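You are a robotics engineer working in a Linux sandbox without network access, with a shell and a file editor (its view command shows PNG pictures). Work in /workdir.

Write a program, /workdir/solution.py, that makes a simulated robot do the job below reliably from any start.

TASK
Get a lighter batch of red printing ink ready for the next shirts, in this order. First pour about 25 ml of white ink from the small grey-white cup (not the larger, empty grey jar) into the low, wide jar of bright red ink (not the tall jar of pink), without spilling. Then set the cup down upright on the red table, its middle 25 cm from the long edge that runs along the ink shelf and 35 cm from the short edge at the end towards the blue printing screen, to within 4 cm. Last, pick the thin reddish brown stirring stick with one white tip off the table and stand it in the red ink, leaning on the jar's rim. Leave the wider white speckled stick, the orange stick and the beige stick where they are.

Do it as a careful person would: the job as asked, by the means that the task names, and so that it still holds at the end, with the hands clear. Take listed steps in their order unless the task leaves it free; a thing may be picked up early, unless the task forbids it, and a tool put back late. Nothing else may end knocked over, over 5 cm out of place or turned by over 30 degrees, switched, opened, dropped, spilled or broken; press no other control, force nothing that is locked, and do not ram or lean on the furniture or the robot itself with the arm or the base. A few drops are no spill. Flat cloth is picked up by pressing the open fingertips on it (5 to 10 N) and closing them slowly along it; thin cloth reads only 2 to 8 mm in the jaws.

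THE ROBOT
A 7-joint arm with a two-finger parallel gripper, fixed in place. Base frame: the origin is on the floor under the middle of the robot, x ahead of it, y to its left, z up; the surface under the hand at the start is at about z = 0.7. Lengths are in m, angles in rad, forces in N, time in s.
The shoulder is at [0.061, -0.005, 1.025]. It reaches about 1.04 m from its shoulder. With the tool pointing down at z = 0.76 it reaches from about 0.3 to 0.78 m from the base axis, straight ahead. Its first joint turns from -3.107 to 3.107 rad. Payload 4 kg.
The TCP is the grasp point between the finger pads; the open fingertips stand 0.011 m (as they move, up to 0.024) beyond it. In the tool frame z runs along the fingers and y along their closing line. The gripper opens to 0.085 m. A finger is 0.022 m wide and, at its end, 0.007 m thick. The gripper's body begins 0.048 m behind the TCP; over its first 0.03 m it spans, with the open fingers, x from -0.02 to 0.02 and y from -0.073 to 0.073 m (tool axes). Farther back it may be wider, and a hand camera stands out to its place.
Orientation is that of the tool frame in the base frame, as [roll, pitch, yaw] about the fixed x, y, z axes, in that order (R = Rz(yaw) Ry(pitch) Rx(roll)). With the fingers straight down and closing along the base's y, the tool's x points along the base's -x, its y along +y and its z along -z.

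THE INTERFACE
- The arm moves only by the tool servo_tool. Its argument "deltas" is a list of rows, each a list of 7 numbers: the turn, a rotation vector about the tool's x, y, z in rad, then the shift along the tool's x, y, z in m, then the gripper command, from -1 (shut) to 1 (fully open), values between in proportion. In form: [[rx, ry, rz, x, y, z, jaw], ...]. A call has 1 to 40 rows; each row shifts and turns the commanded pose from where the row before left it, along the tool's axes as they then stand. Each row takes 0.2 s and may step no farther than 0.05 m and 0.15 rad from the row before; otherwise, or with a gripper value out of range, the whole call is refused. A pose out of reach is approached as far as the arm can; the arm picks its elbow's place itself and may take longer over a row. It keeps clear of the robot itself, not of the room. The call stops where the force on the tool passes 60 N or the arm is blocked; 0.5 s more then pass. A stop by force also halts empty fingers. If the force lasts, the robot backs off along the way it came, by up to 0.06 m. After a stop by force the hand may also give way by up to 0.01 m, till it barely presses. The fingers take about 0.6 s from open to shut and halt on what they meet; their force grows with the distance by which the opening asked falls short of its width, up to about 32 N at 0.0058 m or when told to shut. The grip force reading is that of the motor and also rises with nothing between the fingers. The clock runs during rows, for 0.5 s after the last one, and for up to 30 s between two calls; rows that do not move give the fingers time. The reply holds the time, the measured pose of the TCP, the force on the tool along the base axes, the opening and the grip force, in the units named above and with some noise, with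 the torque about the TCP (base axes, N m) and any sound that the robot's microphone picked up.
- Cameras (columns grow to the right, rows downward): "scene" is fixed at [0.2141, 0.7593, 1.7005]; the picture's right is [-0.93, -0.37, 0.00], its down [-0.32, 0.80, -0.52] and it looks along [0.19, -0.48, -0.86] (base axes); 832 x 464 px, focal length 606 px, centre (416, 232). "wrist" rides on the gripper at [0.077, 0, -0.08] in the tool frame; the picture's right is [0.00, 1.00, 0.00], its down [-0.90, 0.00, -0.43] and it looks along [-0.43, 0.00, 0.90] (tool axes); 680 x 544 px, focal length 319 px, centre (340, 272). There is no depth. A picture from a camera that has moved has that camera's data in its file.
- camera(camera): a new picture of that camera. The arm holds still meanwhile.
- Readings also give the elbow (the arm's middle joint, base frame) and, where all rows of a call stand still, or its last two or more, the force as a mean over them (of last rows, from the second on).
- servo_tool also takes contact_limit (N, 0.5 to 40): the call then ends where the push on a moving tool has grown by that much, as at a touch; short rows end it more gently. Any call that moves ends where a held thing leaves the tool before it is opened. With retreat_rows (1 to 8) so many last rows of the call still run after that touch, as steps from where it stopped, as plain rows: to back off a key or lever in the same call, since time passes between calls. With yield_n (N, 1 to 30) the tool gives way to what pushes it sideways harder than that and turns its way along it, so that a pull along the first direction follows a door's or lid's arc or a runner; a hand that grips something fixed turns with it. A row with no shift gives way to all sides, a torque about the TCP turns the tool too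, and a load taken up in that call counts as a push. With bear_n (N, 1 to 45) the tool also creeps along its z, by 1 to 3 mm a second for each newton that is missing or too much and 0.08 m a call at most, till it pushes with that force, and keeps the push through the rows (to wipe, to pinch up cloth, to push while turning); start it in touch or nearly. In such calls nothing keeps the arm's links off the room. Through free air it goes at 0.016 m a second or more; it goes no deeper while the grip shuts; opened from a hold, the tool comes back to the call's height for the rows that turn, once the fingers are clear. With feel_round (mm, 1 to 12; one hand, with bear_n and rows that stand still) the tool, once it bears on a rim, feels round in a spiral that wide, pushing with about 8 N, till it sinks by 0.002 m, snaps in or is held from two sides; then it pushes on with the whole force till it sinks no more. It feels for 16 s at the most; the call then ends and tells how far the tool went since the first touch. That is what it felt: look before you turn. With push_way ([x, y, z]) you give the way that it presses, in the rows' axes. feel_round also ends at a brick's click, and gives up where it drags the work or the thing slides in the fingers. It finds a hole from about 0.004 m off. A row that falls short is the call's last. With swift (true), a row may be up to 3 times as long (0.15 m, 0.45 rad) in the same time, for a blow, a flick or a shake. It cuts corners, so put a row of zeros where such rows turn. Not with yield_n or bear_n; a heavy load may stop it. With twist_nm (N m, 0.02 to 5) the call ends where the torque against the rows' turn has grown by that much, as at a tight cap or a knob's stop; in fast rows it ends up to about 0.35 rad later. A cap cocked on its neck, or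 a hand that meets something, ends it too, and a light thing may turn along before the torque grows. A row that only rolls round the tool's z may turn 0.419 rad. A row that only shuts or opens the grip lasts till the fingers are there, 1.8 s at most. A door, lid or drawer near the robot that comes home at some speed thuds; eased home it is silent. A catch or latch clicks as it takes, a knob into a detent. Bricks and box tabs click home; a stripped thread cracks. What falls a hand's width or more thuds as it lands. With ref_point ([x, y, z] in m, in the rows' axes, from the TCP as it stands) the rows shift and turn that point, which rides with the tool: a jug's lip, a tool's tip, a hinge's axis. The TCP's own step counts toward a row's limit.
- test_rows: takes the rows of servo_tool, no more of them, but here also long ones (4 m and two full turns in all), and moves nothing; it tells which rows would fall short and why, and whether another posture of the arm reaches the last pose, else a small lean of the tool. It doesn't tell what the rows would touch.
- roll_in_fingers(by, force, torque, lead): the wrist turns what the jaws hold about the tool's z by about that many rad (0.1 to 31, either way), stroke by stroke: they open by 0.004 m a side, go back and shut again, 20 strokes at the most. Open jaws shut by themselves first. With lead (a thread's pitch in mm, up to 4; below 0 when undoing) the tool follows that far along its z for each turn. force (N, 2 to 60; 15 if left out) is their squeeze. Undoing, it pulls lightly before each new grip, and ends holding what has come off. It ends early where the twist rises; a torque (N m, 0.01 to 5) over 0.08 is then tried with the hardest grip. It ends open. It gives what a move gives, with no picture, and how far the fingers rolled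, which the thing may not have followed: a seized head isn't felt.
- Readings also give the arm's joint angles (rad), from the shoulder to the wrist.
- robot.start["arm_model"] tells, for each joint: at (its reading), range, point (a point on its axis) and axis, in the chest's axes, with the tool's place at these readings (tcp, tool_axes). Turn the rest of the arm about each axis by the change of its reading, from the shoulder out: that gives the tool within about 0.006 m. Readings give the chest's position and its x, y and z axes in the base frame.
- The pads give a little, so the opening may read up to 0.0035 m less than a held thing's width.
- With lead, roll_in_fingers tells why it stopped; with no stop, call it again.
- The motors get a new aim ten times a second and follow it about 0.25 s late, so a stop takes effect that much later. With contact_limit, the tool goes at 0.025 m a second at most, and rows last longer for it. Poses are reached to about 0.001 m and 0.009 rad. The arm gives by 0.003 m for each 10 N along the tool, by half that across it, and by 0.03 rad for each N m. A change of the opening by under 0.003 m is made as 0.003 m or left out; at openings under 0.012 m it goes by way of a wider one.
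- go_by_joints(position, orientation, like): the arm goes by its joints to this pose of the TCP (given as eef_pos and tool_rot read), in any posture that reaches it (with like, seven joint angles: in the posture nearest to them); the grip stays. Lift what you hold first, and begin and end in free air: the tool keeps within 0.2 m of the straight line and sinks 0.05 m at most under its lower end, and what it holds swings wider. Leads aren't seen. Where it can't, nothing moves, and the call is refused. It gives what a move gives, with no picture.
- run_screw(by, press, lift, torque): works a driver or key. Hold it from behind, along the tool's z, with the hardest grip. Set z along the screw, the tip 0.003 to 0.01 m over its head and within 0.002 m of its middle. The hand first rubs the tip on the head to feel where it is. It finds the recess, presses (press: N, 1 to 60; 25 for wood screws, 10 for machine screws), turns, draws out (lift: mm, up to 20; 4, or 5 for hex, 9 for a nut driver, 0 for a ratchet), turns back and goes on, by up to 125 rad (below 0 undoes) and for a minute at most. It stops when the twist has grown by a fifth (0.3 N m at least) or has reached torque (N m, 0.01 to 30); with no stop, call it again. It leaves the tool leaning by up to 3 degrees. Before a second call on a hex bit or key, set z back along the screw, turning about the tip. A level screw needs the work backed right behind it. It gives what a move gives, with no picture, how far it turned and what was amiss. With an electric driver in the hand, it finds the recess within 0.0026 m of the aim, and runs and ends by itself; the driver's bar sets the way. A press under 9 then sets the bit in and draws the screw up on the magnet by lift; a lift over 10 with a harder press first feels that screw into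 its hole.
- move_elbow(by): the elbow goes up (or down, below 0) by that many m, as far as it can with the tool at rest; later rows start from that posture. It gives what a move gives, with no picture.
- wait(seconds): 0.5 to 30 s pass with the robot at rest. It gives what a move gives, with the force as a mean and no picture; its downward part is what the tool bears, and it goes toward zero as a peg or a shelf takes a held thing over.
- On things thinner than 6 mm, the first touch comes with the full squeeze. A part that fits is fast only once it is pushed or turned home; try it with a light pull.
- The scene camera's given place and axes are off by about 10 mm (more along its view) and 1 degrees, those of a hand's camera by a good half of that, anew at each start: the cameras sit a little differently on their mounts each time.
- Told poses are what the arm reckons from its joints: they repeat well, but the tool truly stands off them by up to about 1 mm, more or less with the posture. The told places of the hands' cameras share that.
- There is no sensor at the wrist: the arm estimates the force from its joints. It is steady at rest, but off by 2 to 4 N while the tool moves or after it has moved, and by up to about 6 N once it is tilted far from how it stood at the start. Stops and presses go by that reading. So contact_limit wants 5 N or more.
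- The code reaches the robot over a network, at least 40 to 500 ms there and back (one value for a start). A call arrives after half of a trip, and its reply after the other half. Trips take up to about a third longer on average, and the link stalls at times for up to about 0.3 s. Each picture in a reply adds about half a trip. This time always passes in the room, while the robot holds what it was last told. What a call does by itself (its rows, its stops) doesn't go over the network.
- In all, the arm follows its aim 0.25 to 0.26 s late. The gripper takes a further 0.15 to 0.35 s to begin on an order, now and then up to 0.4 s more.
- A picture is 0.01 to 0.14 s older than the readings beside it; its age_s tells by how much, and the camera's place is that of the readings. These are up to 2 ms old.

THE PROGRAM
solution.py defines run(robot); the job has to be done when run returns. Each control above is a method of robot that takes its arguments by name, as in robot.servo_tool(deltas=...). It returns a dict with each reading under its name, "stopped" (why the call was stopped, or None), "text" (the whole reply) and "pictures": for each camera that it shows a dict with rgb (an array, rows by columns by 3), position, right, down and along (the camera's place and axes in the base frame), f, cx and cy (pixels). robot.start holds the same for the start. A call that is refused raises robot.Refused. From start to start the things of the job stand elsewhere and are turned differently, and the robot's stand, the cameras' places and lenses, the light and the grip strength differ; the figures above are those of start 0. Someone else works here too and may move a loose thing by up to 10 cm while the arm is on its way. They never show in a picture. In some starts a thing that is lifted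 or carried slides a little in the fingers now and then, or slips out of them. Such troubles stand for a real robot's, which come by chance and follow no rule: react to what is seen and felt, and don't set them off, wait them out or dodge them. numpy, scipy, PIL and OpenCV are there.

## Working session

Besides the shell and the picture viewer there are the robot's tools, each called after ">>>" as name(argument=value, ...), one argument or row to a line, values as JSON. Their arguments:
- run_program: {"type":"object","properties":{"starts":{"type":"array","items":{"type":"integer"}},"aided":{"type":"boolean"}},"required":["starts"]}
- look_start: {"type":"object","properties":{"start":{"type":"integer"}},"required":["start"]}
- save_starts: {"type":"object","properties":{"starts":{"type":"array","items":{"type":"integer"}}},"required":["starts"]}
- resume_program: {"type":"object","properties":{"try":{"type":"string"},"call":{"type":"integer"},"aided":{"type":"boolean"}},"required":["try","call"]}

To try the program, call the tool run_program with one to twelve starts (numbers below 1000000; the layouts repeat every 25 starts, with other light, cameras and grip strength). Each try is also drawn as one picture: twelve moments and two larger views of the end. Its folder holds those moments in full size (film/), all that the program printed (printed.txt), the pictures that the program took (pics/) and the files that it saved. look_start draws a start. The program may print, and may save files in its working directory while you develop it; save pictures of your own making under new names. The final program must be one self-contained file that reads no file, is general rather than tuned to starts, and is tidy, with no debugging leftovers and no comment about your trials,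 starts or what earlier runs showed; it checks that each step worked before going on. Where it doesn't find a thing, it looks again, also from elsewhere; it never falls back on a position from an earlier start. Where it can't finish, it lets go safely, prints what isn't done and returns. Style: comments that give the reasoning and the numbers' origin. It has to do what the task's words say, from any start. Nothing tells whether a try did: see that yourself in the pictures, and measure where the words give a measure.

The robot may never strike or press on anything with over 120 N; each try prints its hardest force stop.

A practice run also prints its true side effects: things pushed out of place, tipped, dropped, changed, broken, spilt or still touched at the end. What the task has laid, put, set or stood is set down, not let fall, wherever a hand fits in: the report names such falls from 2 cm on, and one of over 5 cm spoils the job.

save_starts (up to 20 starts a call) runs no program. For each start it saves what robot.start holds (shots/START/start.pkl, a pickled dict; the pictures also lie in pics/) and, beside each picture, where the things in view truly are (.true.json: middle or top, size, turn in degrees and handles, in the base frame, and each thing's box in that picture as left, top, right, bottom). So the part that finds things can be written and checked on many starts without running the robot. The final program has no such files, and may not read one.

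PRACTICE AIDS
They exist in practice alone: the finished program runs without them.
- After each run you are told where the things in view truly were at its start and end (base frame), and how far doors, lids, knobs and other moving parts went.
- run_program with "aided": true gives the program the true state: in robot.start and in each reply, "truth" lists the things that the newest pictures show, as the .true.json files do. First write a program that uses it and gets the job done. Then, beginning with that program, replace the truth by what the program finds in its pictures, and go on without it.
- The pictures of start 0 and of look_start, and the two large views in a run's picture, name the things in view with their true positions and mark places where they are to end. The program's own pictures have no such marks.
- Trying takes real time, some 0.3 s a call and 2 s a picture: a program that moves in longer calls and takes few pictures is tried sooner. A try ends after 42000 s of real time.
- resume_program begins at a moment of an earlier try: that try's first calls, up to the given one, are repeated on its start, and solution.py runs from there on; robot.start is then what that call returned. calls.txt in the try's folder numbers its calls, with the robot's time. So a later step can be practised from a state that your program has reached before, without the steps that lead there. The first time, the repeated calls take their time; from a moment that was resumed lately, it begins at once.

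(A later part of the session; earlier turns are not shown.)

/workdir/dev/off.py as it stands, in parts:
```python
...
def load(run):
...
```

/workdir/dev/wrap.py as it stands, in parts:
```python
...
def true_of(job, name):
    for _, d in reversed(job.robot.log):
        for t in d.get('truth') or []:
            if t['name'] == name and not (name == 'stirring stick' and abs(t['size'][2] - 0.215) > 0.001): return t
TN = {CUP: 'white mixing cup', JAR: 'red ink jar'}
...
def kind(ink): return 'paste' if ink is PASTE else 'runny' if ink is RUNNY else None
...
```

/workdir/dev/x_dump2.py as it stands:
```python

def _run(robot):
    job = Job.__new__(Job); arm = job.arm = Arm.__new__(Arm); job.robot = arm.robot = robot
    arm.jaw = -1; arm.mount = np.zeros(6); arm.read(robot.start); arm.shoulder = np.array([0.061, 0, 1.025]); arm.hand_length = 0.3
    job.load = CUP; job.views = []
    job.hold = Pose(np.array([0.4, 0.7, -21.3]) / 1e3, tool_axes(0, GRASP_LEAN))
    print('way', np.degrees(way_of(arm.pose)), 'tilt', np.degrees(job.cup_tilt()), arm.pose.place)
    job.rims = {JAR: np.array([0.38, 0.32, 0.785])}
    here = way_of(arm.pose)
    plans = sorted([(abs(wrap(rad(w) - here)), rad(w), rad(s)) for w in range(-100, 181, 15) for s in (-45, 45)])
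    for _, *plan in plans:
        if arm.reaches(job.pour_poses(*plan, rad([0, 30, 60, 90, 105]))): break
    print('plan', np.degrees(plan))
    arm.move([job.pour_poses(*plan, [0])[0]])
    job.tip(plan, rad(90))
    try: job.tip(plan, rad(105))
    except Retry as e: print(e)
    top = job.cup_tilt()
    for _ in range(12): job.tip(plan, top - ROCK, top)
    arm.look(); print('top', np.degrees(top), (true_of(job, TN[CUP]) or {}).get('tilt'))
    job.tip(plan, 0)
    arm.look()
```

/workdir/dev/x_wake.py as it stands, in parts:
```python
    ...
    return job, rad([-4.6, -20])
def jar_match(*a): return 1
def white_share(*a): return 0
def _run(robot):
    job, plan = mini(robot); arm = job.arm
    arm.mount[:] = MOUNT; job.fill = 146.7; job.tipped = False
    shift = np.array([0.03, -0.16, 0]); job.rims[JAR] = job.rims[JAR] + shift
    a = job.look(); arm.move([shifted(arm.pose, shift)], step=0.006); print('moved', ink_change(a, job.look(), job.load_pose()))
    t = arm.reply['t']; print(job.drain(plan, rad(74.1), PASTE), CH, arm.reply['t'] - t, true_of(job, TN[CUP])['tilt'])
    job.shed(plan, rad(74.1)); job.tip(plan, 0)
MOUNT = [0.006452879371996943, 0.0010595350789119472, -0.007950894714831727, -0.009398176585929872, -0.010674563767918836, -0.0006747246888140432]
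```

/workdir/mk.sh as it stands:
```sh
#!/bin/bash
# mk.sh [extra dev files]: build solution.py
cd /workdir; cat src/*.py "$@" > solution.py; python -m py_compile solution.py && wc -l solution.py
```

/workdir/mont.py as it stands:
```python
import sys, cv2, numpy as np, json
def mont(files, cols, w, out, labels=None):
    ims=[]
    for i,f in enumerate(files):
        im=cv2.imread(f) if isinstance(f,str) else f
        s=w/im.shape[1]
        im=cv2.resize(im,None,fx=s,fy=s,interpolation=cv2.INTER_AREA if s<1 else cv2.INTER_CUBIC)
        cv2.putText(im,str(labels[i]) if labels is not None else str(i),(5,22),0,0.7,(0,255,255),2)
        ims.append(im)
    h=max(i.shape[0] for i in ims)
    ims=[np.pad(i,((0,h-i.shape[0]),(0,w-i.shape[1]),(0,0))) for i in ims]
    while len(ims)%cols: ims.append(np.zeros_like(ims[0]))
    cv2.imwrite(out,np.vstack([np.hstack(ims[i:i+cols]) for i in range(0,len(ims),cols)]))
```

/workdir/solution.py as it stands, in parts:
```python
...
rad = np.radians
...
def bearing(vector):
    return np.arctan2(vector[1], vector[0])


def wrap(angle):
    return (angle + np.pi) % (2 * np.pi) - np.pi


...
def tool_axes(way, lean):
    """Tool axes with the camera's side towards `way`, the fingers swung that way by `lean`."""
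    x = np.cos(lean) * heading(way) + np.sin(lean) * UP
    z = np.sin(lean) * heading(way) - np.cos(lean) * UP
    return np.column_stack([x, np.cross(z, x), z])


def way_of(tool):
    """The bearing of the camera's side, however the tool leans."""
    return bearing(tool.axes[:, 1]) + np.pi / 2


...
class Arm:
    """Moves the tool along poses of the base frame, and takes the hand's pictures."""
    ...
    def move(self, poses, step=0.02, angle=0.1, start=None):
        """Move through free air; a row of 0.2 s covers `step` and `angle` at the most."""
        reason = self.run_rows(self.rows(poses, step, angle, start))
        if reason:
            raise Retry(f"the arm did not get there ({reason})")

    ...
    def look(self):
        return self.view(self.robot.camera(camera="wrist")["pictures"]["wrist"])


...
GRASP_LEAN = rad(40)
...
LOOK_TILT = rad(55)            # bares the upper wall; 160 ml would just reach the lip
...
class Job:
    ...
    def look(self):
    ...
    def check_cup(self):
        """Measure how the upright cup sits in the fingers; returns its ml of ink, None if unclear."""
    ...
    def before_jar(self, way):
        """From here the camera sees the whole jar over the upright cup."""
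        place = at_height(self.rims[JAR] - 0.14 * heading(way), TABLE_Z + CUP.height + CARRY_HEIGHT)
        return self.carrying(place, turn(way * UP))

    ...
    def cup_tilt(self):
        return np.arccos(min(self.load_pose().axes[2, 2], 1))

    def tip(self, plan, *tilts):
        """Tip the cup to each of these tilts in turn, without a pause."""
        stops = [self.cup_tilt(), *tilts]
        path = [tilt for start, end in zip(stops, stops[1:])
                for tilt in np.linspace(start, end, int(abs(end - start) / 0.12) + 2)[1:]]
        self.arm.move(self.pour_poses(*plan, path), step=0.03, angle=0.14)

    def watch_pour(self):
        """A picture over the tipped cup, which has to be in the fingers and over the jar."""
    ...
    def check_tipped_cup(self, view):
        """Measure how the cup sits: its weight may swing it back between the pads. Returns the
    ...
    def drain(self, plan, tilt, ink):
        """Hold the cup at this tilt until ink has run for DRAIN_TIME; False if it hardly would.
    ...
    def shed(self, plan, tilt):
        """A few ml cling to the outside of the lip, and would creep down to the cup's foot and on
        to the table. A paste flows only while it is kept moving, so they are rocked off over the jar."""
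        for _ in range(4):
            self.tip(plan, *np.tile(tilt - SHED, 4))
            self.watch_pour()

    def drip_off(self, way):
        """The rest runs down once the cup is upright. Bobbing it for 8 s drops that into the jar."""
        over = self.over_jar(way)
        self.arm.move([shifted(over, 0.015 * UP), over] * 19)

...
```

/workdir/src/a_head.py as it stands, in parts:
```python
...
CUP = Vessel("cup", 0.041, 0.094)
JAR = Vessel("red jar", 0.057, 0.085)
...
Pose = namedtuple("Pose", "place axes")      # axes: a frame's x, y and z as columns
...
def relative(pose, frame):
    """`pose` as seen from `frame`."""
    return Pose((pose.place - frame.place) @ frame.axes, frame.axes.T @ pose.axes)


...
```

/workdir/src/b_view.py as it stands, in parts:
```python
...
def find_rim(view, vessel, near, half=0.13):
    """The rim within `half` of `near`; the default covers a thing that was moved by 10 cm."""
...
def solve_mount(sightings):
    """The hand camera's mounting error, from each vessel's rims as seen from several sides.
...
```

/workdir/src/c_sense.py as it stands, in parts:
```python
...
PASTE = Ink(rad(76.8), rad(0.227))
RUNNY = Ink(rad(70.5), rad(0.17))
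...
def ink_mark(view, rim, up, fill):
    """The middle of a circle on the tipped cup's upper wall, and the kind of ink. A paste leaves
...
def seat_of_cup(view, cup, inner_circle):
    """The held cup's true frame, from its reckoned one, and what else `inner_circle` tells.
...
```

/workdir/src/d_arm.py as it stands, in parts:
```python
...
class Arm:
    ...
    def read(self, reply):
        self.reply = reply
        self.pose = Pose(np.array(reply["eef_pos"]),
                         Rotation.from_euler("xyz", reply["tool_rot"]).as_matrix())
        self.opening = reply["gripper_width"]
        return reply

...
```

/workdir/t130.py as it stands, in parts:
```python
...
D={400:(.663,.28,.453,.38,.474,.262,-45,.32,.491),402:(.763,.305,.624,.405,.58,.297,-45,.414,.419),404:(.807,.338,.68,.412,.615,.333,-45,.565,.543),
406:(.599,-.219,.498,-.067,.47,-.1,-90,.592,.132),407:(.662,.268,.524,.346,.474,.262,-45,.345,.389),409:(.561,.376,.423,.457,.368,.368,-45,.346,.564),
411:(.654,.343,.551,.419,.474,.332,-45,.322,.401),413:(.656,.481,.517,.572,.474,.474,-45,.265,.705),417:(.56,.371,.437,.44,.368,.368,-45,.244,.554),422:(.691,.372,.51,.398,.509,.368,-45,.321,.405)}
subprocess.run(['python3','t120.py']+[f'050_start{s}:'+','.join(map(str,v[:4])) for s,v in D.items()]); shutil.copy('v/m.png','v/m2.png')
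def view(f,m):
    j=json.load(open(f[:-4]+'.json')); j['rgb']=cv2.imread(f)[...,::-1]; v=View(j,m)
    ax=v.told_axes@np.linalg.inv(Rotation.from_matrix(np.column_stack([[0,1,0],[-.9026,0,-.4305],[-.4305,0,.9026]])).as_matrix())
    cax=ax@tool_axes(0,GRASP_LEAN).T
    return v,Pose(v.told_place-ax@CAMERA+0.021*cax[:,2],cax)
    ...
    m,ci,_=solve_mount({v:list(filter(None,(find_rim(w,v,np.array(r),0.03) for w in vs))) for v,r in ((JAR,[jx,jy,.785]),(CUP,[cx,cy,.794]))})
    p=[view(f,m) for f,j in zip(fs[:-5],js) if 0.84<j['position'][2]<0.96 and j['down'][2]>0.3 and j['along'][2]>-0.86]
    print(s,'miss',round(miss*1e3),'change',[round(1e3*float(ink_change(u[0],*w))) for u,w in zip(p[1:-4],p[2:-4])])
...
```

View /workdir/v/m2.png

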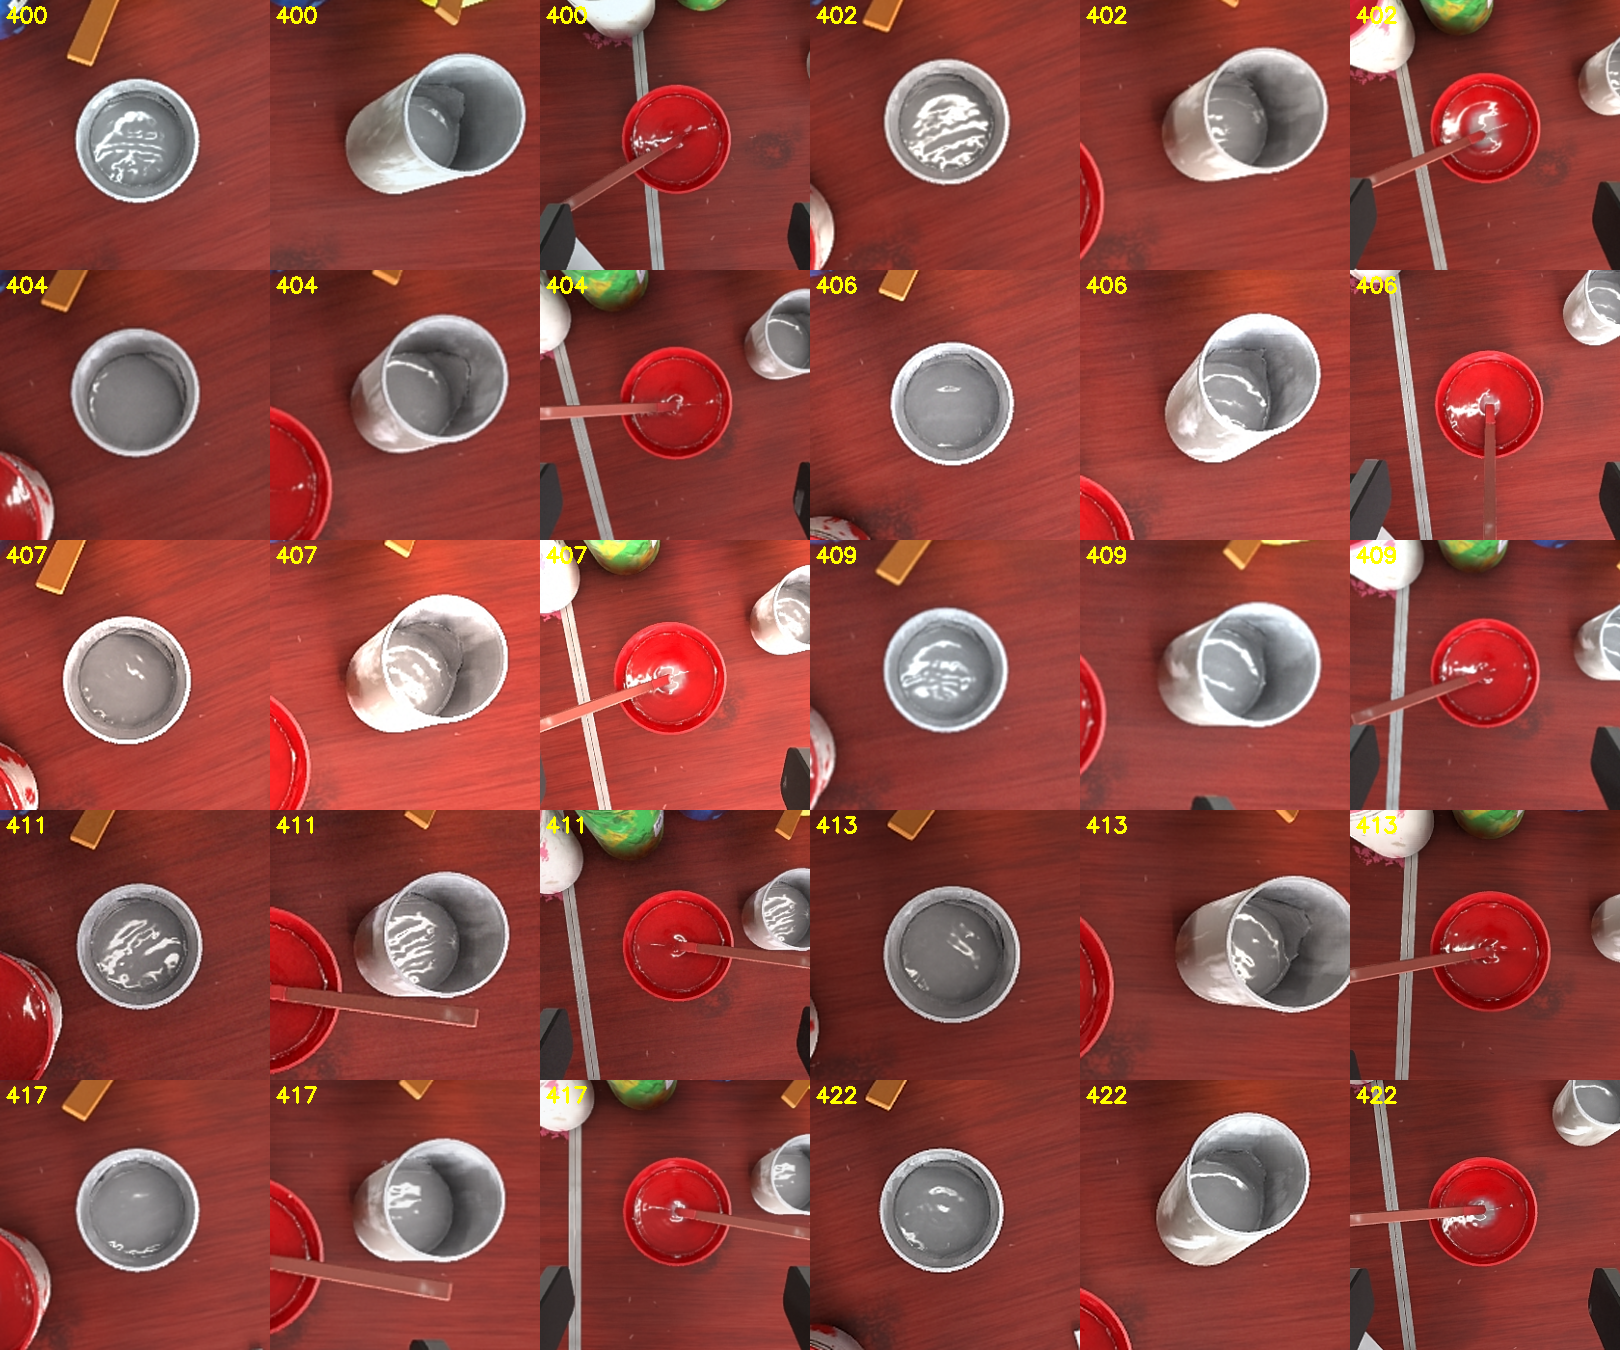

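View /workdir/v/m.png

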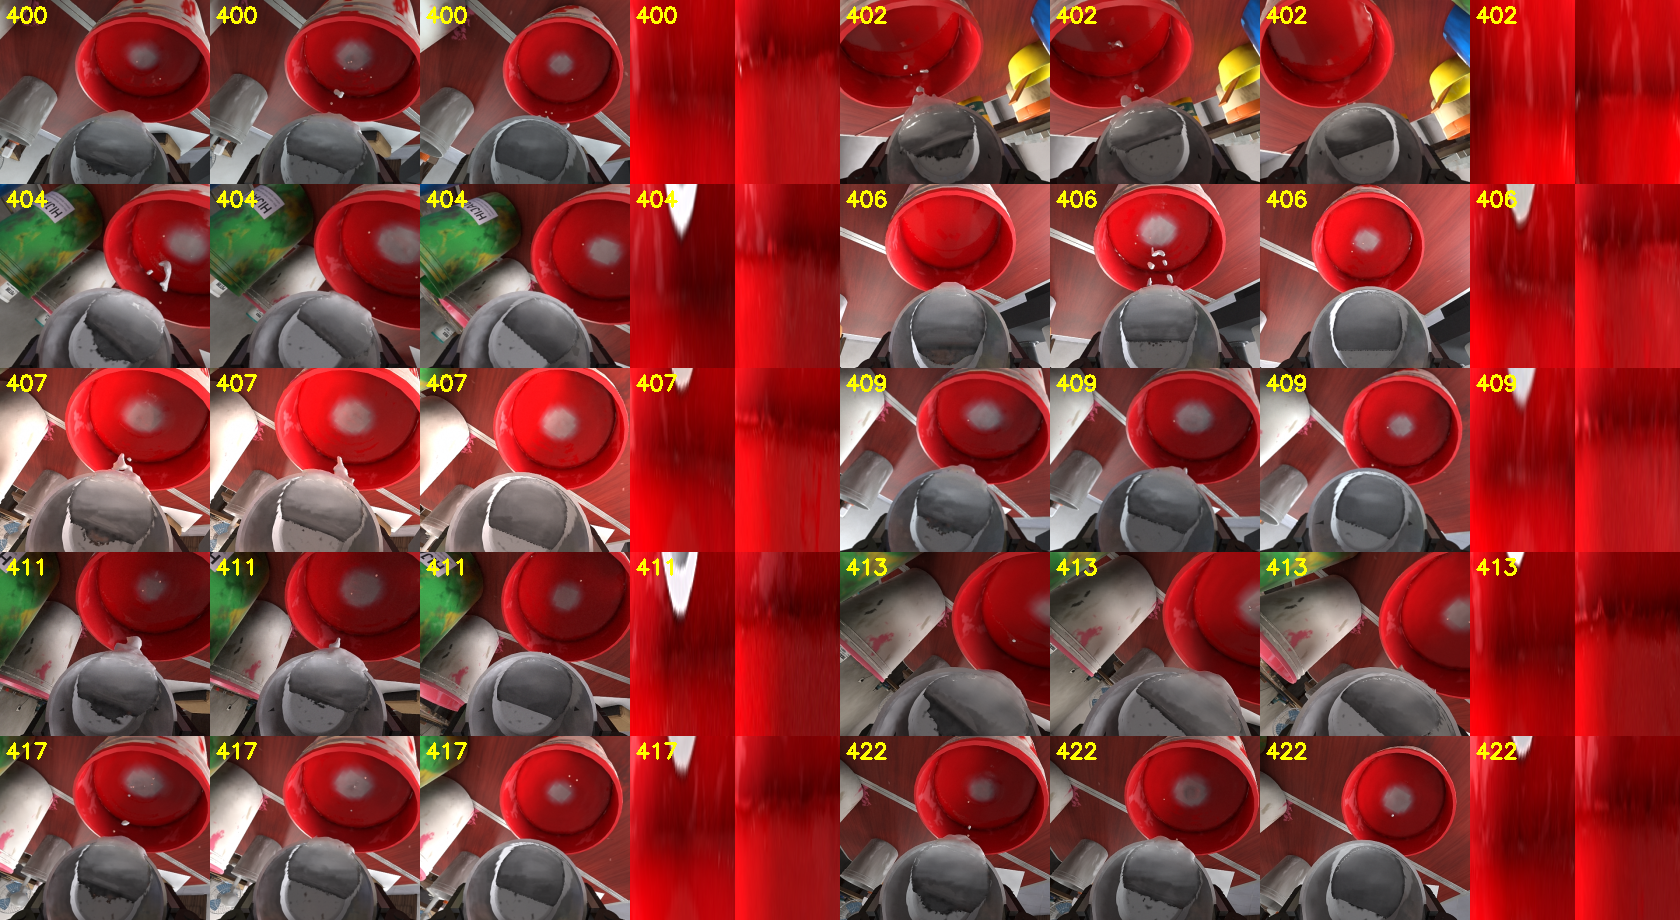

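```bash
cd /workdir && sed -n 36,80p runs/050_start402/calls.txt | tr '\n' ';'; echo; echo; sed -n 80,145p runs/050_start400/calls.txt | tr '\n' ';'; echo; python3 - <<'EOF'
import glob,cv2
from mont import mont
fs=sorted(glob.glob('runs/050_start400/pics/*_wrist.png'))[-12:]
ims=[cv2.imread(f) for f in fs]; lab=[f.split('/')[-1][:3] for f in fs]
mont(ims,4,330,'v/m.png',lab)
fs=[sorted(glob.glob(f'runs/050_start{s}/pics/*_wrist.png'))[-1] for s in (400,402,404,406,407,409,411,413,417,422)]
mont([cv2.imread(f)[120:430,170:680].copy() for f in fs],3,340,'v/m2.png',[f.split('start')[1][:3] for f in fs])
EOF
```

```text
36 83.2 s wait;37 83.3 s camera;38 86.3 s servo_tool;39 86.3 s camera;40 86.7 s test_rows;41 90.6 s servo_tool;42 90.7 s camera;43 91.2 s camera;44 94.0 s servo_tool;45 94.1 s camera;46 96.2 s servo_tool;47 96.3 s camera;48 97.8 s servo_tool;49 97.8 s camera;50 99.4 s servo_tool;51 99.5 s camera;52 101.1 s servo_tool;53 101.1 s camera;54 102.3 s servo_tool;55 102.4 s camera;56 103.5 s servo_tool;57 103.6 s camera;58 104.8 s servo_tool;59 104.8 s camera;60 106.0 s servo_tool;61 106.0 s camera;62 110.3 s servo_tool;63 110.3 s camera;64 114.3 s servo_tool;65 114.4 s camera;66 118.9 s servo_tool;67 119.0 s camera;68 123.0 s servo_tool;69 123.0 s camera;70 126.4 s servo_tool;71 134.9 s servo_tool;72 135.0 s test_rows;73 139.0 s servo_tool;74 139.0 s camera;75 141.1 s servo_tool;76 141.1 s camera;77 144.4 s servo_tool;78 145.5 s servo_tool;79 146.6 s wait;80 148.5 s servo_tool;

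80 161.3 s servo_tool;81 162.5 s wait;82 164.7 s go_by_joints;83 164.9 s camera;84 167.2 s go_by_joints;85 167.4 s camera;86 168.0 s test_rows;87 169.7 s servo_tool;88 170.8 s wait;89 173.9 s servo_tool;90 176.2 s servo_tool;91 176.4 s camera;92 178.2 s wait;93 179.5 s servo_tool;94 180.7 s wait;95 182.8 s servo_tool;96 185.6 s servo_tool;97 187.1 s servo_tool;98 188.3 s wait;99 191.4 s go_by_joints;100 191.6 s camera;101 192.2 s test_rows;102 193.6 s servo_tool;103 194.9 s wait;104 198.0 s servo_tool;105 200.3 s servo_tool;106 200.5 s camera;107 202.9 s servo_tool;108 204.2 s servo_tool;109 205.5 s wait;110 207.0 s servo_tool;111 208.8 s wait;112 210.1 s servo_tool;113 211.3 s wait;114 213.4 s servo_tool;115 215.9 s servo_tool;116 217.6 s servo_tool;117 218.8 s wait;118 221.5 s go_by_joints;119 221.8 s camera;120 222.3 s test_rows;121 223.8 s servo_tool;122 225.0 s wait;123 228.1 s servo_tool;124 230.3 s servo_tool;125 230.5 s camera;126 233.1 s servo_tool;127 234.5 s servo_tool;128 235.6 s wait;129 238.9 s servo_tool;130 239.2 s test_rows;131 244.1 s servo_tool;132 244.3 s camera;133 244.6 s camera;134 247.0 s servo_tool;135 247.2 s camera;136 249.8 s servo_tool;137 252.1 s servo_tool;138 253.3 s servo_tool;139 254.5 s wait;140 256.6 s servo_tool;141 258.5 s servo_tool;142 260.2 s servo_tool;143 261.4 s wait;144 265.6 s go_by_joints;145 265.8 s camera;
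```

View /workdir/v/m.png

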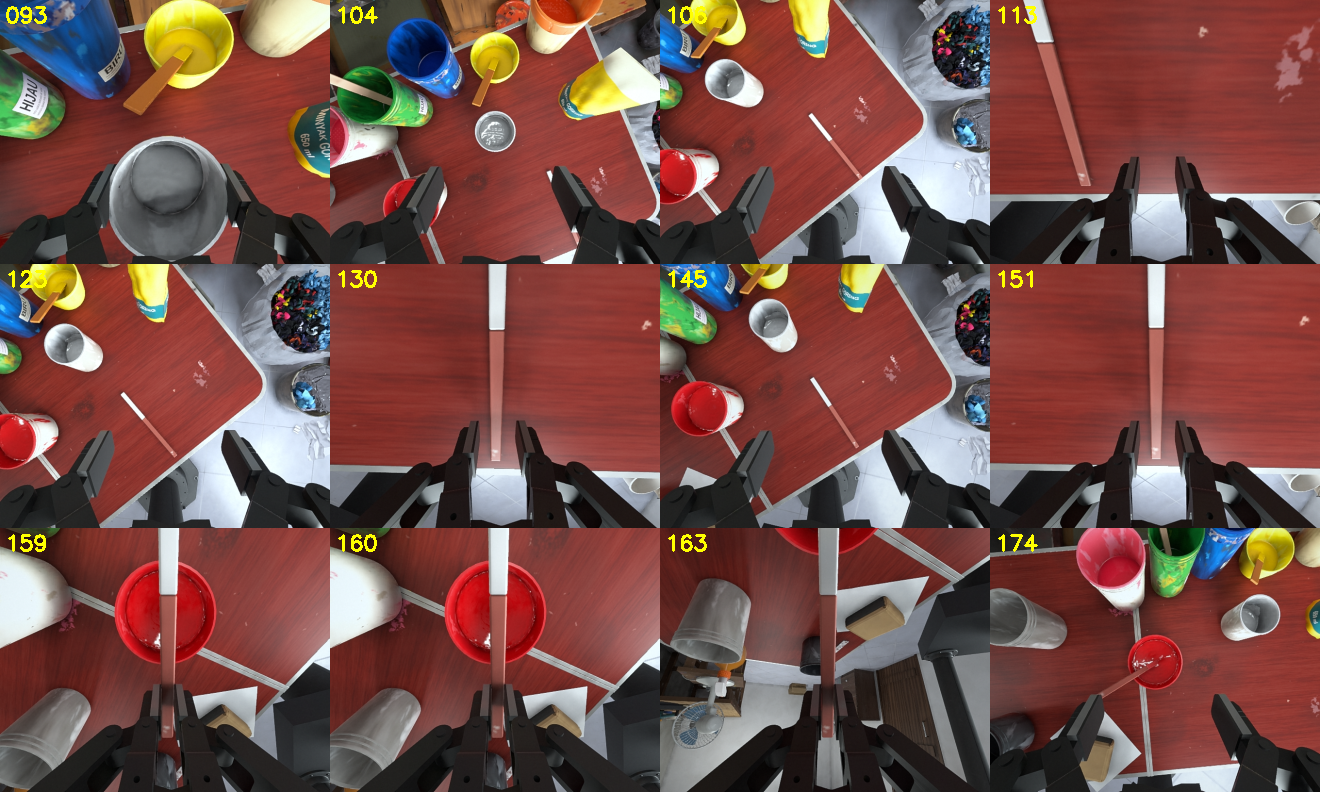

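View /workdir/v/m2.png

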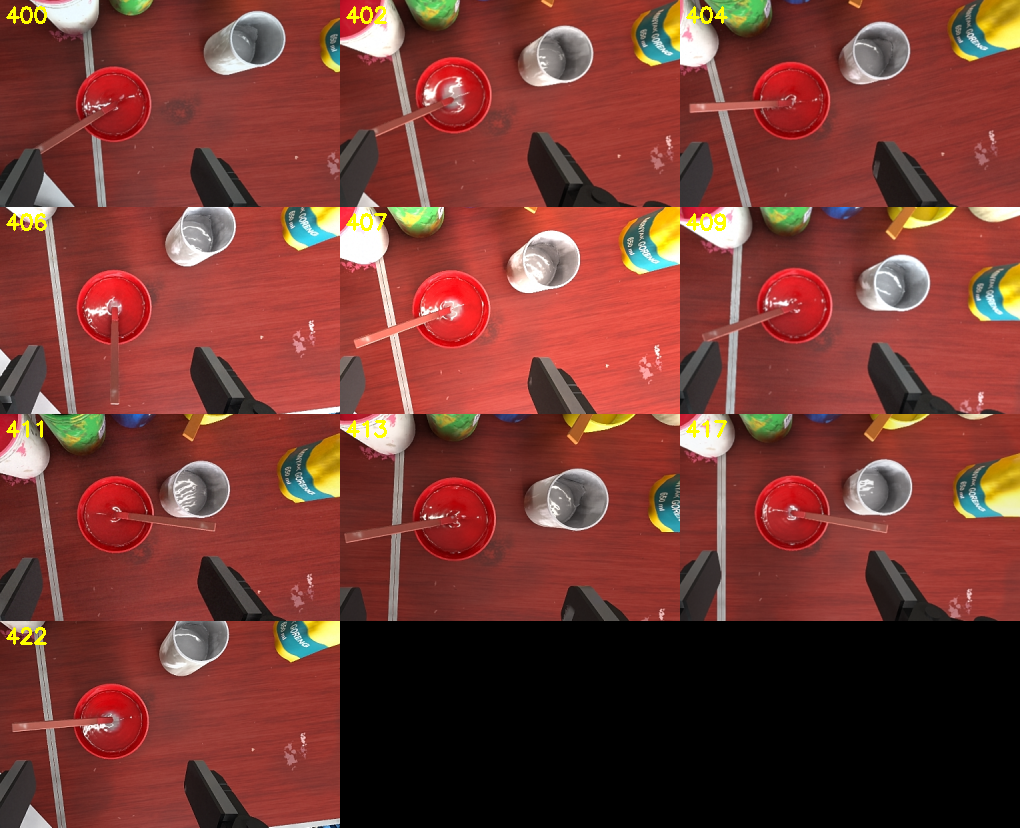

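```bash
cd /workdir && sed -i 's/\[0.38, 0.32, 0.785\]/[0.54, 0.23, 0.785]/' dev/x_dump2.py && ./mk.sh dev/wrap.py dev/x_dump2.py
```

```text
1593 solution.py
```

>>> resume_program(
  try="050_start402",
  call=71,
  aided=true,
)

```text
start 402: the program ran to its end; ended at 161 s after 20 calls; force stops 0; side effects: spilled 93 ml or g; white cup is still touched; something was spilt; picture: runs/051_start402/film.png
truly, at the start (base frame, m): white mixing cup middle [0.414, 0.419, 0.747], turned 52.0 degrees; red ink jar middle [0.624, 0.405, 0.743], turned -70.0 degrees; folding table top [0.58, 0.297, 0.7], turned -45.0 degrees; stirring stick middle [0.652, 0.073, 0.702], turned -45.0 degrees; red jar top [0.624, 0.405, 0.704], turned -70.0 degrees
truly, at the end (base frame, m): white mixing cup middle [0.565, 0.224, 0.836], turned 126.0 degrees; red ink jar middle [0.624, 0.405, 0.743], turned -70.0 degrees; folding table top [0.58, 0.297, 0.7], turned -45.0 degrees; stirring stick middle [0.652, 0.073, 0.702], turned -45.0 degrees; oil pouch middle [0.915, 0.163, 0.802], turned -45.0 degrees; green jar middle [0.742, 0.526, 0.78], turned -45.0 degrees; paper sheet middle [0.292, 0.394, 0.7], its own corners [[0.202, 0.314, 0.7], [0.352, 0.29, 0.7], [0.381, 0.474, 0.7], [0.231, 0.498, 0.7]], 100% lying open; stirring stick middle [0.881, 0.378, 0.757], turned -86.0 degrees; stirring stick middle [0.743, 0.542, 0.811], turned 179.0 degrees; sponge middle [0.274, 0.394, 0.718]; pink jar middle [0.646, 0.584, 0.778], turned -45.0 degrees; blue jar middle [0.843, 0.483, 0.778], turned -45.0 degrees; yellow mixing cup middle [0.924, 0.382, 0.729], turned -45.0 degrees
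way 103.35196735609739 tilt 9.579498417591482 [0.6246 0.4064 0.883 ]
plan [110.  45.]
top 105.03906255436077 95
end at 161.4 calls 19 low elbow 0.9771
```

>>> resume_program(
  try="050_start402",
  call=43,
  aided=true,
)

```text
start 402: the program ran to its end; ended at 119 s after 20 calls; force stops 0; side effects: spilled 98 ml or g; white cup is still touched; something was spilt; picture: runs/052_start402/film.png
truly, at the start (base frame, m): white mixing cup middle [0.414, 0.419, 0.747], turned 52.0 degrees; red ink jar middle [0.624, 0.405, 0.743], turned -70.0 degrees; folding table top [0.58, 0.297, 0.7], turned -45.0 degrees; stirring stick middle [0.652, 0.073, 0.702], turned -45.0 degrees; red jar top [0.624, 0.405, 0.704], turned -70.0 degrees
truly, at the end (base frame, m): white mixing cup middle [0.565, 0.223, 0.84], turned 125.0 degrees; red ink jar middle [0.624, 0.405, 0.743], turned -70.0 degrees; folding table top [0.58, 0.297, 0.7], turned -45.0 degrees; stirring stick middle [0.652, 0.073, 0.702], turned -45.0 degrees; oil pouch middle [0.915, 0.163, 0.802], turned -45.0 degrees; green jar middle [0.742, 0.526, 0.78], turned -45.0 degrees; paper sheet middle [0.292, 0.394, 0.7], its own corners [[0.202, 0.314, 0.7], [0.352, 0.29, 0.7], [0.381, 0.474, 0.7], [0.231, 0.498, 0.7]], 100% lying open; stirring stick middle [0.881, 0.378, 0.757], turned -86.0 degrees; stirring stick middle [0.743, 0.542, 0.811], turned 179.0 degrees; sponge middle [0.274, 0.394, 0.718]; pink jar middle [0.646, 0.584, 0.778], turned -45.0 degrees; blue jar middle [0.843, 0.483, 0.778], turned -45.0 degrees; yellow mixing cup middle [0.924, 0.382, 0.729], turned -45.0 degrees
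way 102.84755430940574 tilt 0.232365332175709 [0.6532 0.2682 0.8832]
plan [110.  45.]
top 104.97716259346657 98
end at 118.9 calls 19 low elbow 1.0101
```

```bash
cd /workdir && cp dev/clean_050.py solution.py && cmp solution.py runs/050_start400/solution.py && echo same-as-tested
```

```text
same-as-tested
```

```bash
cd /workdir && ls runs/051_start402/pics runs/052_start402/pics runs/047_start312/pics runs/048_start312/pics && cat > t131.py <<'EOF'
src=open('t130.py').read()
exec(src[:src.index('subprocess.run')]); exec(src[src.index('def view'):src.index('ims=[]')])
for s,(x,y,jx,jy,tx,ty,a,cx,cy) in D.items():
    fs=sorted(glob.glob(f'runs/050_start{s}/pics/*_wrist.png')); js=[json.load(open(f[:-4]+'.json')) for f in fs]
    vs=[view(f,np.zeros(6))[0] for f in fs[:12]]
    m,ci,_=solve_mount({v:list(filter(None,(find_rim(w,v,np.array(r),0.03) for w in vs))) for v,r in ((JAR,[jx,jy,.785]),(CUP,[cx,cy,.794]))})
    k=[i for i,j in enumerate(js[:-5]) if 0.84<j['position'][2]<0.96 and j['down'][2]>0.3 and j['along'][2]>-0.86]
    fills=[seat_of_cup(*view(fs[i],m),ink_level)[1] for i in range(k[0]-4,k[0]-1)]
    fill=min(f for f in fills if f)
    print(s,'fills',[f and round(f) for f in fills],'aim',round(76.8+.227*(135-fill),1))
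    rel=None; out=[]
    for i in range(k[0]-2,k[-1]+3):
        v,c0=view(fs[i],m)
        c=c0 if rel is None else Pose(c0.place+c0.axes@rel.place,c0.axes@rel.axes)
        tl=lambda p: round(float(np.degrees(np.arccos(min(1,p.axes[2,2])))),1)
        if i in k: cup,f=seat_of_cup(v,c,lambda *a: ink_mark(*a,fill)); f='P' if f is PASTE else 'R' if f is RUNNY else None
        else: cup,f=seat_of_cup(v,c,ink_level); f=f and round(f)
        if cup and f: rel=relative(cup,c0)
        out.append(f'{fs[i].split("/")[-1][:3]}:{tl(c0)}/{cup and tl(cup)}{f}')
    print('   ',' '.join(out))
    if s==402:
        extra=sorted(glob.glob('runs/051_start402/pics/*_wrist.png'))+sorted(glob.glob('runs/052_start402/pics/*_wrist.png'))
        sel=fs[k[0]-1:k[-1]+3]+extra
        mont([cv2.imread(f) for f in sel],5,300,'v/m.png',[f[5:8]+' '+f.split('/')[-1][:3] for f in sel])
EOF
python3 t131.py
```

```text
runs/047_start312/pics:
108_wrist.json
108_wrist.png
110_wrist.json
110_wrist.png

runs/048_start312/pics:
056_wrist.json
056_wrist.png
077_wrist.json
077_wrist.png
079_wrist.json
079_wrist.png

runs/051_start402/pics:
111_wrist.json
111_wrist.png
113_wrist.json
113_wrist.png

runs/052_start402/pics:
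056_wrist.json
056_wrist.png
078_wrist.json
078_wrist.png
080_wrist.json
080_wrist.png
400 fills [152, 152, 151] aim 73.1
    055:0.2/0.3151 056:0.2/0.3151 058:54.9/52.2P 061:74.7/71.9P 063:75.5/72.8P 065:76.1/71.7P 068:77.4/73.0P 070:77.4/73.0P 072:77.4/73.0P 074:77.7/73.3P 077:65.3/60.9P 079:65.1/61.0R 082:65.8/61.4R 084:65.9/59.2R 091:4.6/2.6None 093:4.6/2.6None
402 fills [136, 136, None] aim 76.6
    056:0.3/1.0None 057:0.3/1.7None 059:56.0/48.9P 062:84.4/74.4P 064:88.2/78.3P 066:88.7/78.7P 068:88.4/78.4P 071:88.3/78.4P 073:88.3/78.4P 075:88.9/78.9P 077:88.5/78.5P 080:76.8/66.7P 082:76.3/NoneNone 085:76.5/63.3R 087:76.3/63.1R 094:9.3/4.8None 096:9.7/4.3None
404 fills [112, 112, 111] aim 82.2
    054:0.8/0.5111 055:0.8/0.5111 057:55.0/54.4P 060:81.4/80.8P 062:82.8/82.3P 064:82.7/82.2P 066:82.4/79.9P 069:85.0/82.5P 071:84.5/82.0P 073:84.9/82.4P 075:84.8/82.3P 078:72.4/69.9P 080:72.9/66.0P 083:72.7/68.4R 085:72.9/68.6R 092:2.8/2.8None 094:3.5/2.2None
406 fills [144, 145, 144] aim 74.8
    057:0.6/0.6144 058:0.6/0.6143 060:55.0/54.6P 063:73.6/73.2P 065:74.6/74.1P 067:75.3/74.9P 070:75.1/74.7P 072:75.1/74.7P 074:75.1/74.7P 076:75.1/74.7P 079:75.1/74.7P 081:63.0/56.4P 084:62.8/62.6R 086:63.1/62.9R 089:62.9/62.7R 095:0.5/0.4None 097:0.5/0.5None
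407 fills [134, 134, 134] aim 77.0
    056:0.3/0.2134 057:0.3/0.2135 059:55.2/55.0P 062:75.5/75.2P 064:77.4/77.2P 066:77.2/77.0P 069:77.0/76.8P 071:77.0/76.8P 073:77.0/76.8P 076:65.1/64.9P 078:65.3/57.8None 081:65.0/64.8R 083:64.9/64.7R 090:0.4/0.2None 092:0.5/0.6None
409 fills [138, 139, 138] aim 76.1
    057:0.5/1.4138 058:0.5/1.3139 060:56.0/55.0P 063:75.6/74.6P 065:76.8/75.7P 067:77.0/76.0P 070:77.0/75.9P 072:77.0/75.9P 074:77.0/75.9P 077:65.1/61.1P 079:65.0/55.1None 082:65.2/61.3R 084:65.1/61.2R 091:1.1/3.1None 093:0.8/3.4None
411 fills [137, 138, 137] aim 76.3
    056:0.1/0.2137 057:0.0/0.2137 059:55.2/53.2P 062:76.8/74.2P 064:79.2/72.7P 066:82.6/76.1P 069:83.1/76.6P 071:82.4/75.9P 073:82.8/76.3P 075:82.7/76.2P 078:70.9/64.4P 080:70.5/57.3P 083:70.7/60.6R 085:70.7/60.6R 092:6.6/4.1None 095:6.6/4.1None
413 fills [None, None, 122] aim 79.8
    086:0.2/0.4122 087:0.2/0.5123 090:54.9/53.3P 092:78.8/77.1P 094:81.2/80.0P 096:80.7/NoneNone 098:83.4/NoneNone 101:83.2/79.9P 103:83.1/79.0P 105:83.7/79.4P 107:71.3/67.3P 110:71.1/67.1None 112:71.6/67.9R 114:71.3/67.5R 121:5.8/0.9None 123:5.8/1.0None
417 fills [125, 126, 125] aim 79.1
    057:0.3/0.4125 058:0.3/0.4125 061:55.0/54.6P 063:78.0/77.6P 065:78.8/78.3P 068:79.3/78.8P 070:79.0/78.5P 072:79.2/78.7P 075:66.8/66.3P 077:67.2/67.0R 080:67.1/66.9R 082:67.1/66.8R 089:0.2/0.3None 091:0.5/0.2None
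422 fills [153, 153, 153] aim 72.7
    056:0.6/0.5153 057:0.6/0.4153 059:54.9/55.1P 061:70.9/71.0P 064:72.6/72.7P 066:72.5/72.6P 068:72.3/72.4P 070:72.7/72.7P 073:72.6/72.7P 075:72.5/72.6P 077:72.5/72.6P 080:60.3/60.4P 082:60.8/54.0P 085:60.8/61.0R 087:60.4/60.6R 094:0.6/0.5None 096:0.1/0.2None
```

View /workdir/v/m.png

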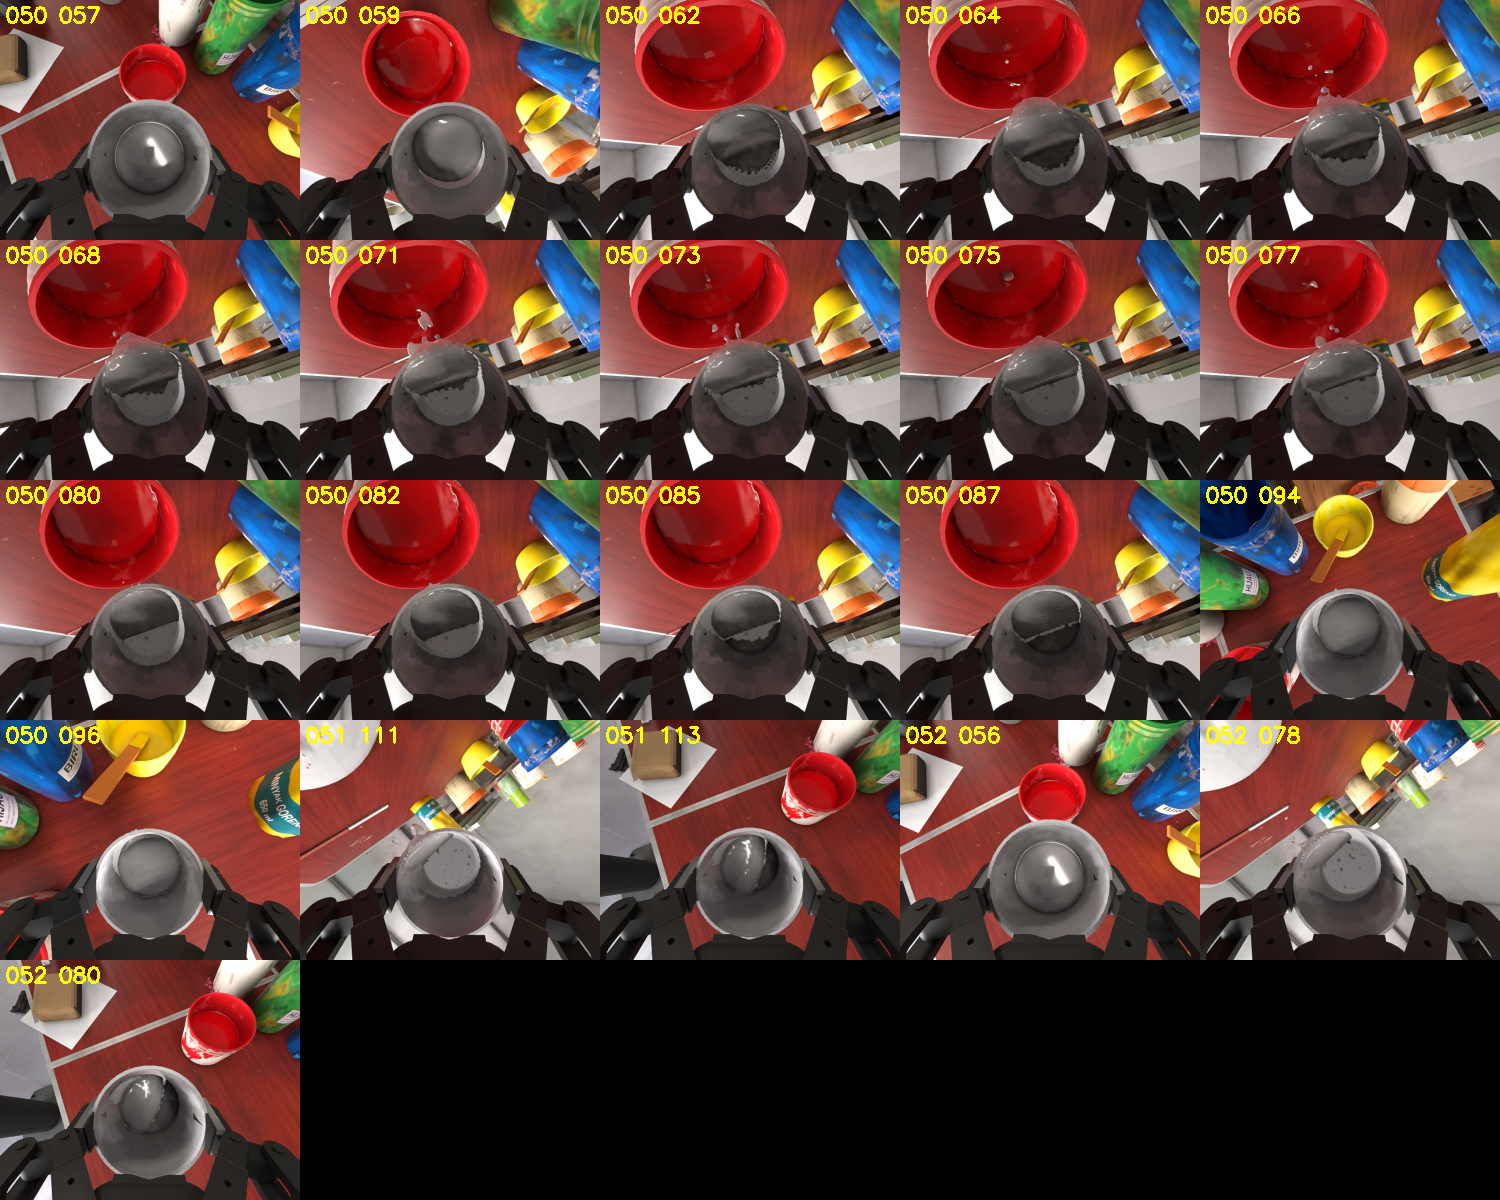

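```bash
cd /workdir && cat > t132.py <<'EOF'
src=open('t130.py').read()
exec(src[:src.index('subprocess.run')]); exec(src[src.index('def view'):src.index('ims=[]')])
s=402; x,y,jx,jy,tx,ty,a,cx,cy=D[s]
fs=sorted(glob.glob(f'runs/050_start{s}/pics/*_wrist.png'))
vs=[view(f,np.zeros(6))[0] for f in fs[:12]]
m,ci,_=solve_mount({v:list(filter(None,(find_rim(w,v,np.array(r),0.03) for w in vs))) for v,r in ((JAR,[jx,jy,.785]),(CUP,[cx,cy,.794]))})
v,c=view('runs/050_start402/pics/059_wrist.png',m); tw=bearing(c.axes[:,2])
open('dev/x_again.py','w').write(f'''
def jar_match(*a): return 1
def white_share(*a): return 0.0
def _run(robot):
    job = Job.__new__(Job); arm = job.arm = Arm.__new__(Arm); job.robot = arm.robot = robot
    arm.jaw = -1; arm.mount = np.array({np.round(m,5).tolist()}); arm.read(robot.start); arm.shoulder = np.array([0.061, 0, 1.025]); arm.hand_length = 0.3
    job.load = CUP; job.views = []; job.tipped = False; job.fill = 136
    way = way_of(arm.pose)
    job.hold = Pose(np.array([0.4, 0.7, -21.3]) / 1e3, tool_axes(0, GRASP_LEAN))
    job.rims = {{JAR: np.array([0.56, 0.29, 0.785])}}
    plan = (way, rad(20) * round(wrap({tw} - way) / rad(20))); print('plan', np.degrees(plan))
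    arm.move([job.before_jar(way)]); print('fill', job.check_cup()); job.fill = 136
    job.tip(plan, LOOK_TILT)
    ink = job.check_tipped_cup(job.watch_pour()) or job.check_tipped_cup(job.watch_pour()) or PASTE
    tilt = ink.tilt + ink.per_ml * (110 - 111); t0 = robot.t
    ok = job.drain(plan, tilt, ink)
    print(ok, 'aim', round(np.degrees(tilt), 1), 'tilt', round(np.degrees(job.cup_tilt()), 1), 'true', true_of(job, TN[CUP])['tilt'], 'dt', round(robot.t - t0, 1), kind(ink), CH)
    job.shed(plan, tilt); job.tip(plan, 0); job.drip_off(way); arm.look()
''')
print(np.degrees(tw),m)
EOF
python3 t132.py && ./mk.sh dev/wrap.py dev/x_again.py && python3 -c "import ast;ast.parse(open('solution.py').read())"
```

```text
122.65273437742138 [ 0.00017505  0.005255   -0.00289908 -0.00882303 -0.0007095  -0.01499022]
1589 solution.py
```

>>> resume_program(
  try="050_start402",
  call=43,
  aided=true,
)

```text
start 402: the program ran to its end; ended at 134 s after 31 calls; force stops 0; side effects: spilled 25 ml or g; white cup is still touched; something was spilt; picture: runs/053_start402/film.png
truly, at the start (base frame, m): white mixing cup middle [0.414, 0.419, 0.747], turned 52.0 degrees; red ink jar middle [0.624, 0.405, 0.743], turned -70.0 degrees; folding table top [0.58, 0.297, 0.7], turned -45.0 degrees; stirring stick middle [0.652, 0.073, 0.702], turned -45.0 degrees; red jar top [0.624, 0.405, 0.704], turned -70.0 degrees
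truly, at the end (base frame, m): white mixing cup middle [0.559, 0.296, 0.845], turned 118.0 degrees; red ink jar middle [0.624, 0.405, 0.743], turned -70.0 degrees; folding table top [0.58, 0.297, 0.7], turned -45.0 degrees; stirring stick middle [0.652, 0.073, 0.702], turned -45.0 degrees; red jar top [0.624, 0.405, 0.704], turned -70.0 degrees; stirring stick middle [0.743, 0.542, 0.811], turned 179.0 degrees; green jar middle [0.742, 0.526, 0.78], turned -45.0 degrees; pink jar middle [0.646, 0.584, 0.778], turned -45.0 degrees; paper sheet middle [0.292, 0.394, 0.7], its own corners [[0.202, 0.314, 0.7], [0.352, 0.29, 0.7], [0.381, 0.474, 0.7], [0.231, 0.498, 0.7]], 100% lying open; sponge middle [0.274, 0.394, 0.718]; stirring stick middle [0.881, 0.378, 0.757], turned -86.0 degrees; blue jar middle [0.843, 0.483, 0.778], turned -45.0 degrees; oil pouch middle [0.915, 0.163, 0.802], turned -45.0 degrees; yellow mixing cup middle [0.924, 0.382, 0.729], turned -45.0 degrees; empty grey jar middle [0.444, 0.678, 0.766], turned -45.0 degrees
plan [102.84755431  20.        ]
fill None
True aim 76.6 tilt 76.6 true 77 dt 11.7 paste [94.2, 68.9, 57.8, 35.1, 26.6, 23.6, 19.4]
end at 134.3 calls 32 low elbow 1.14
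```

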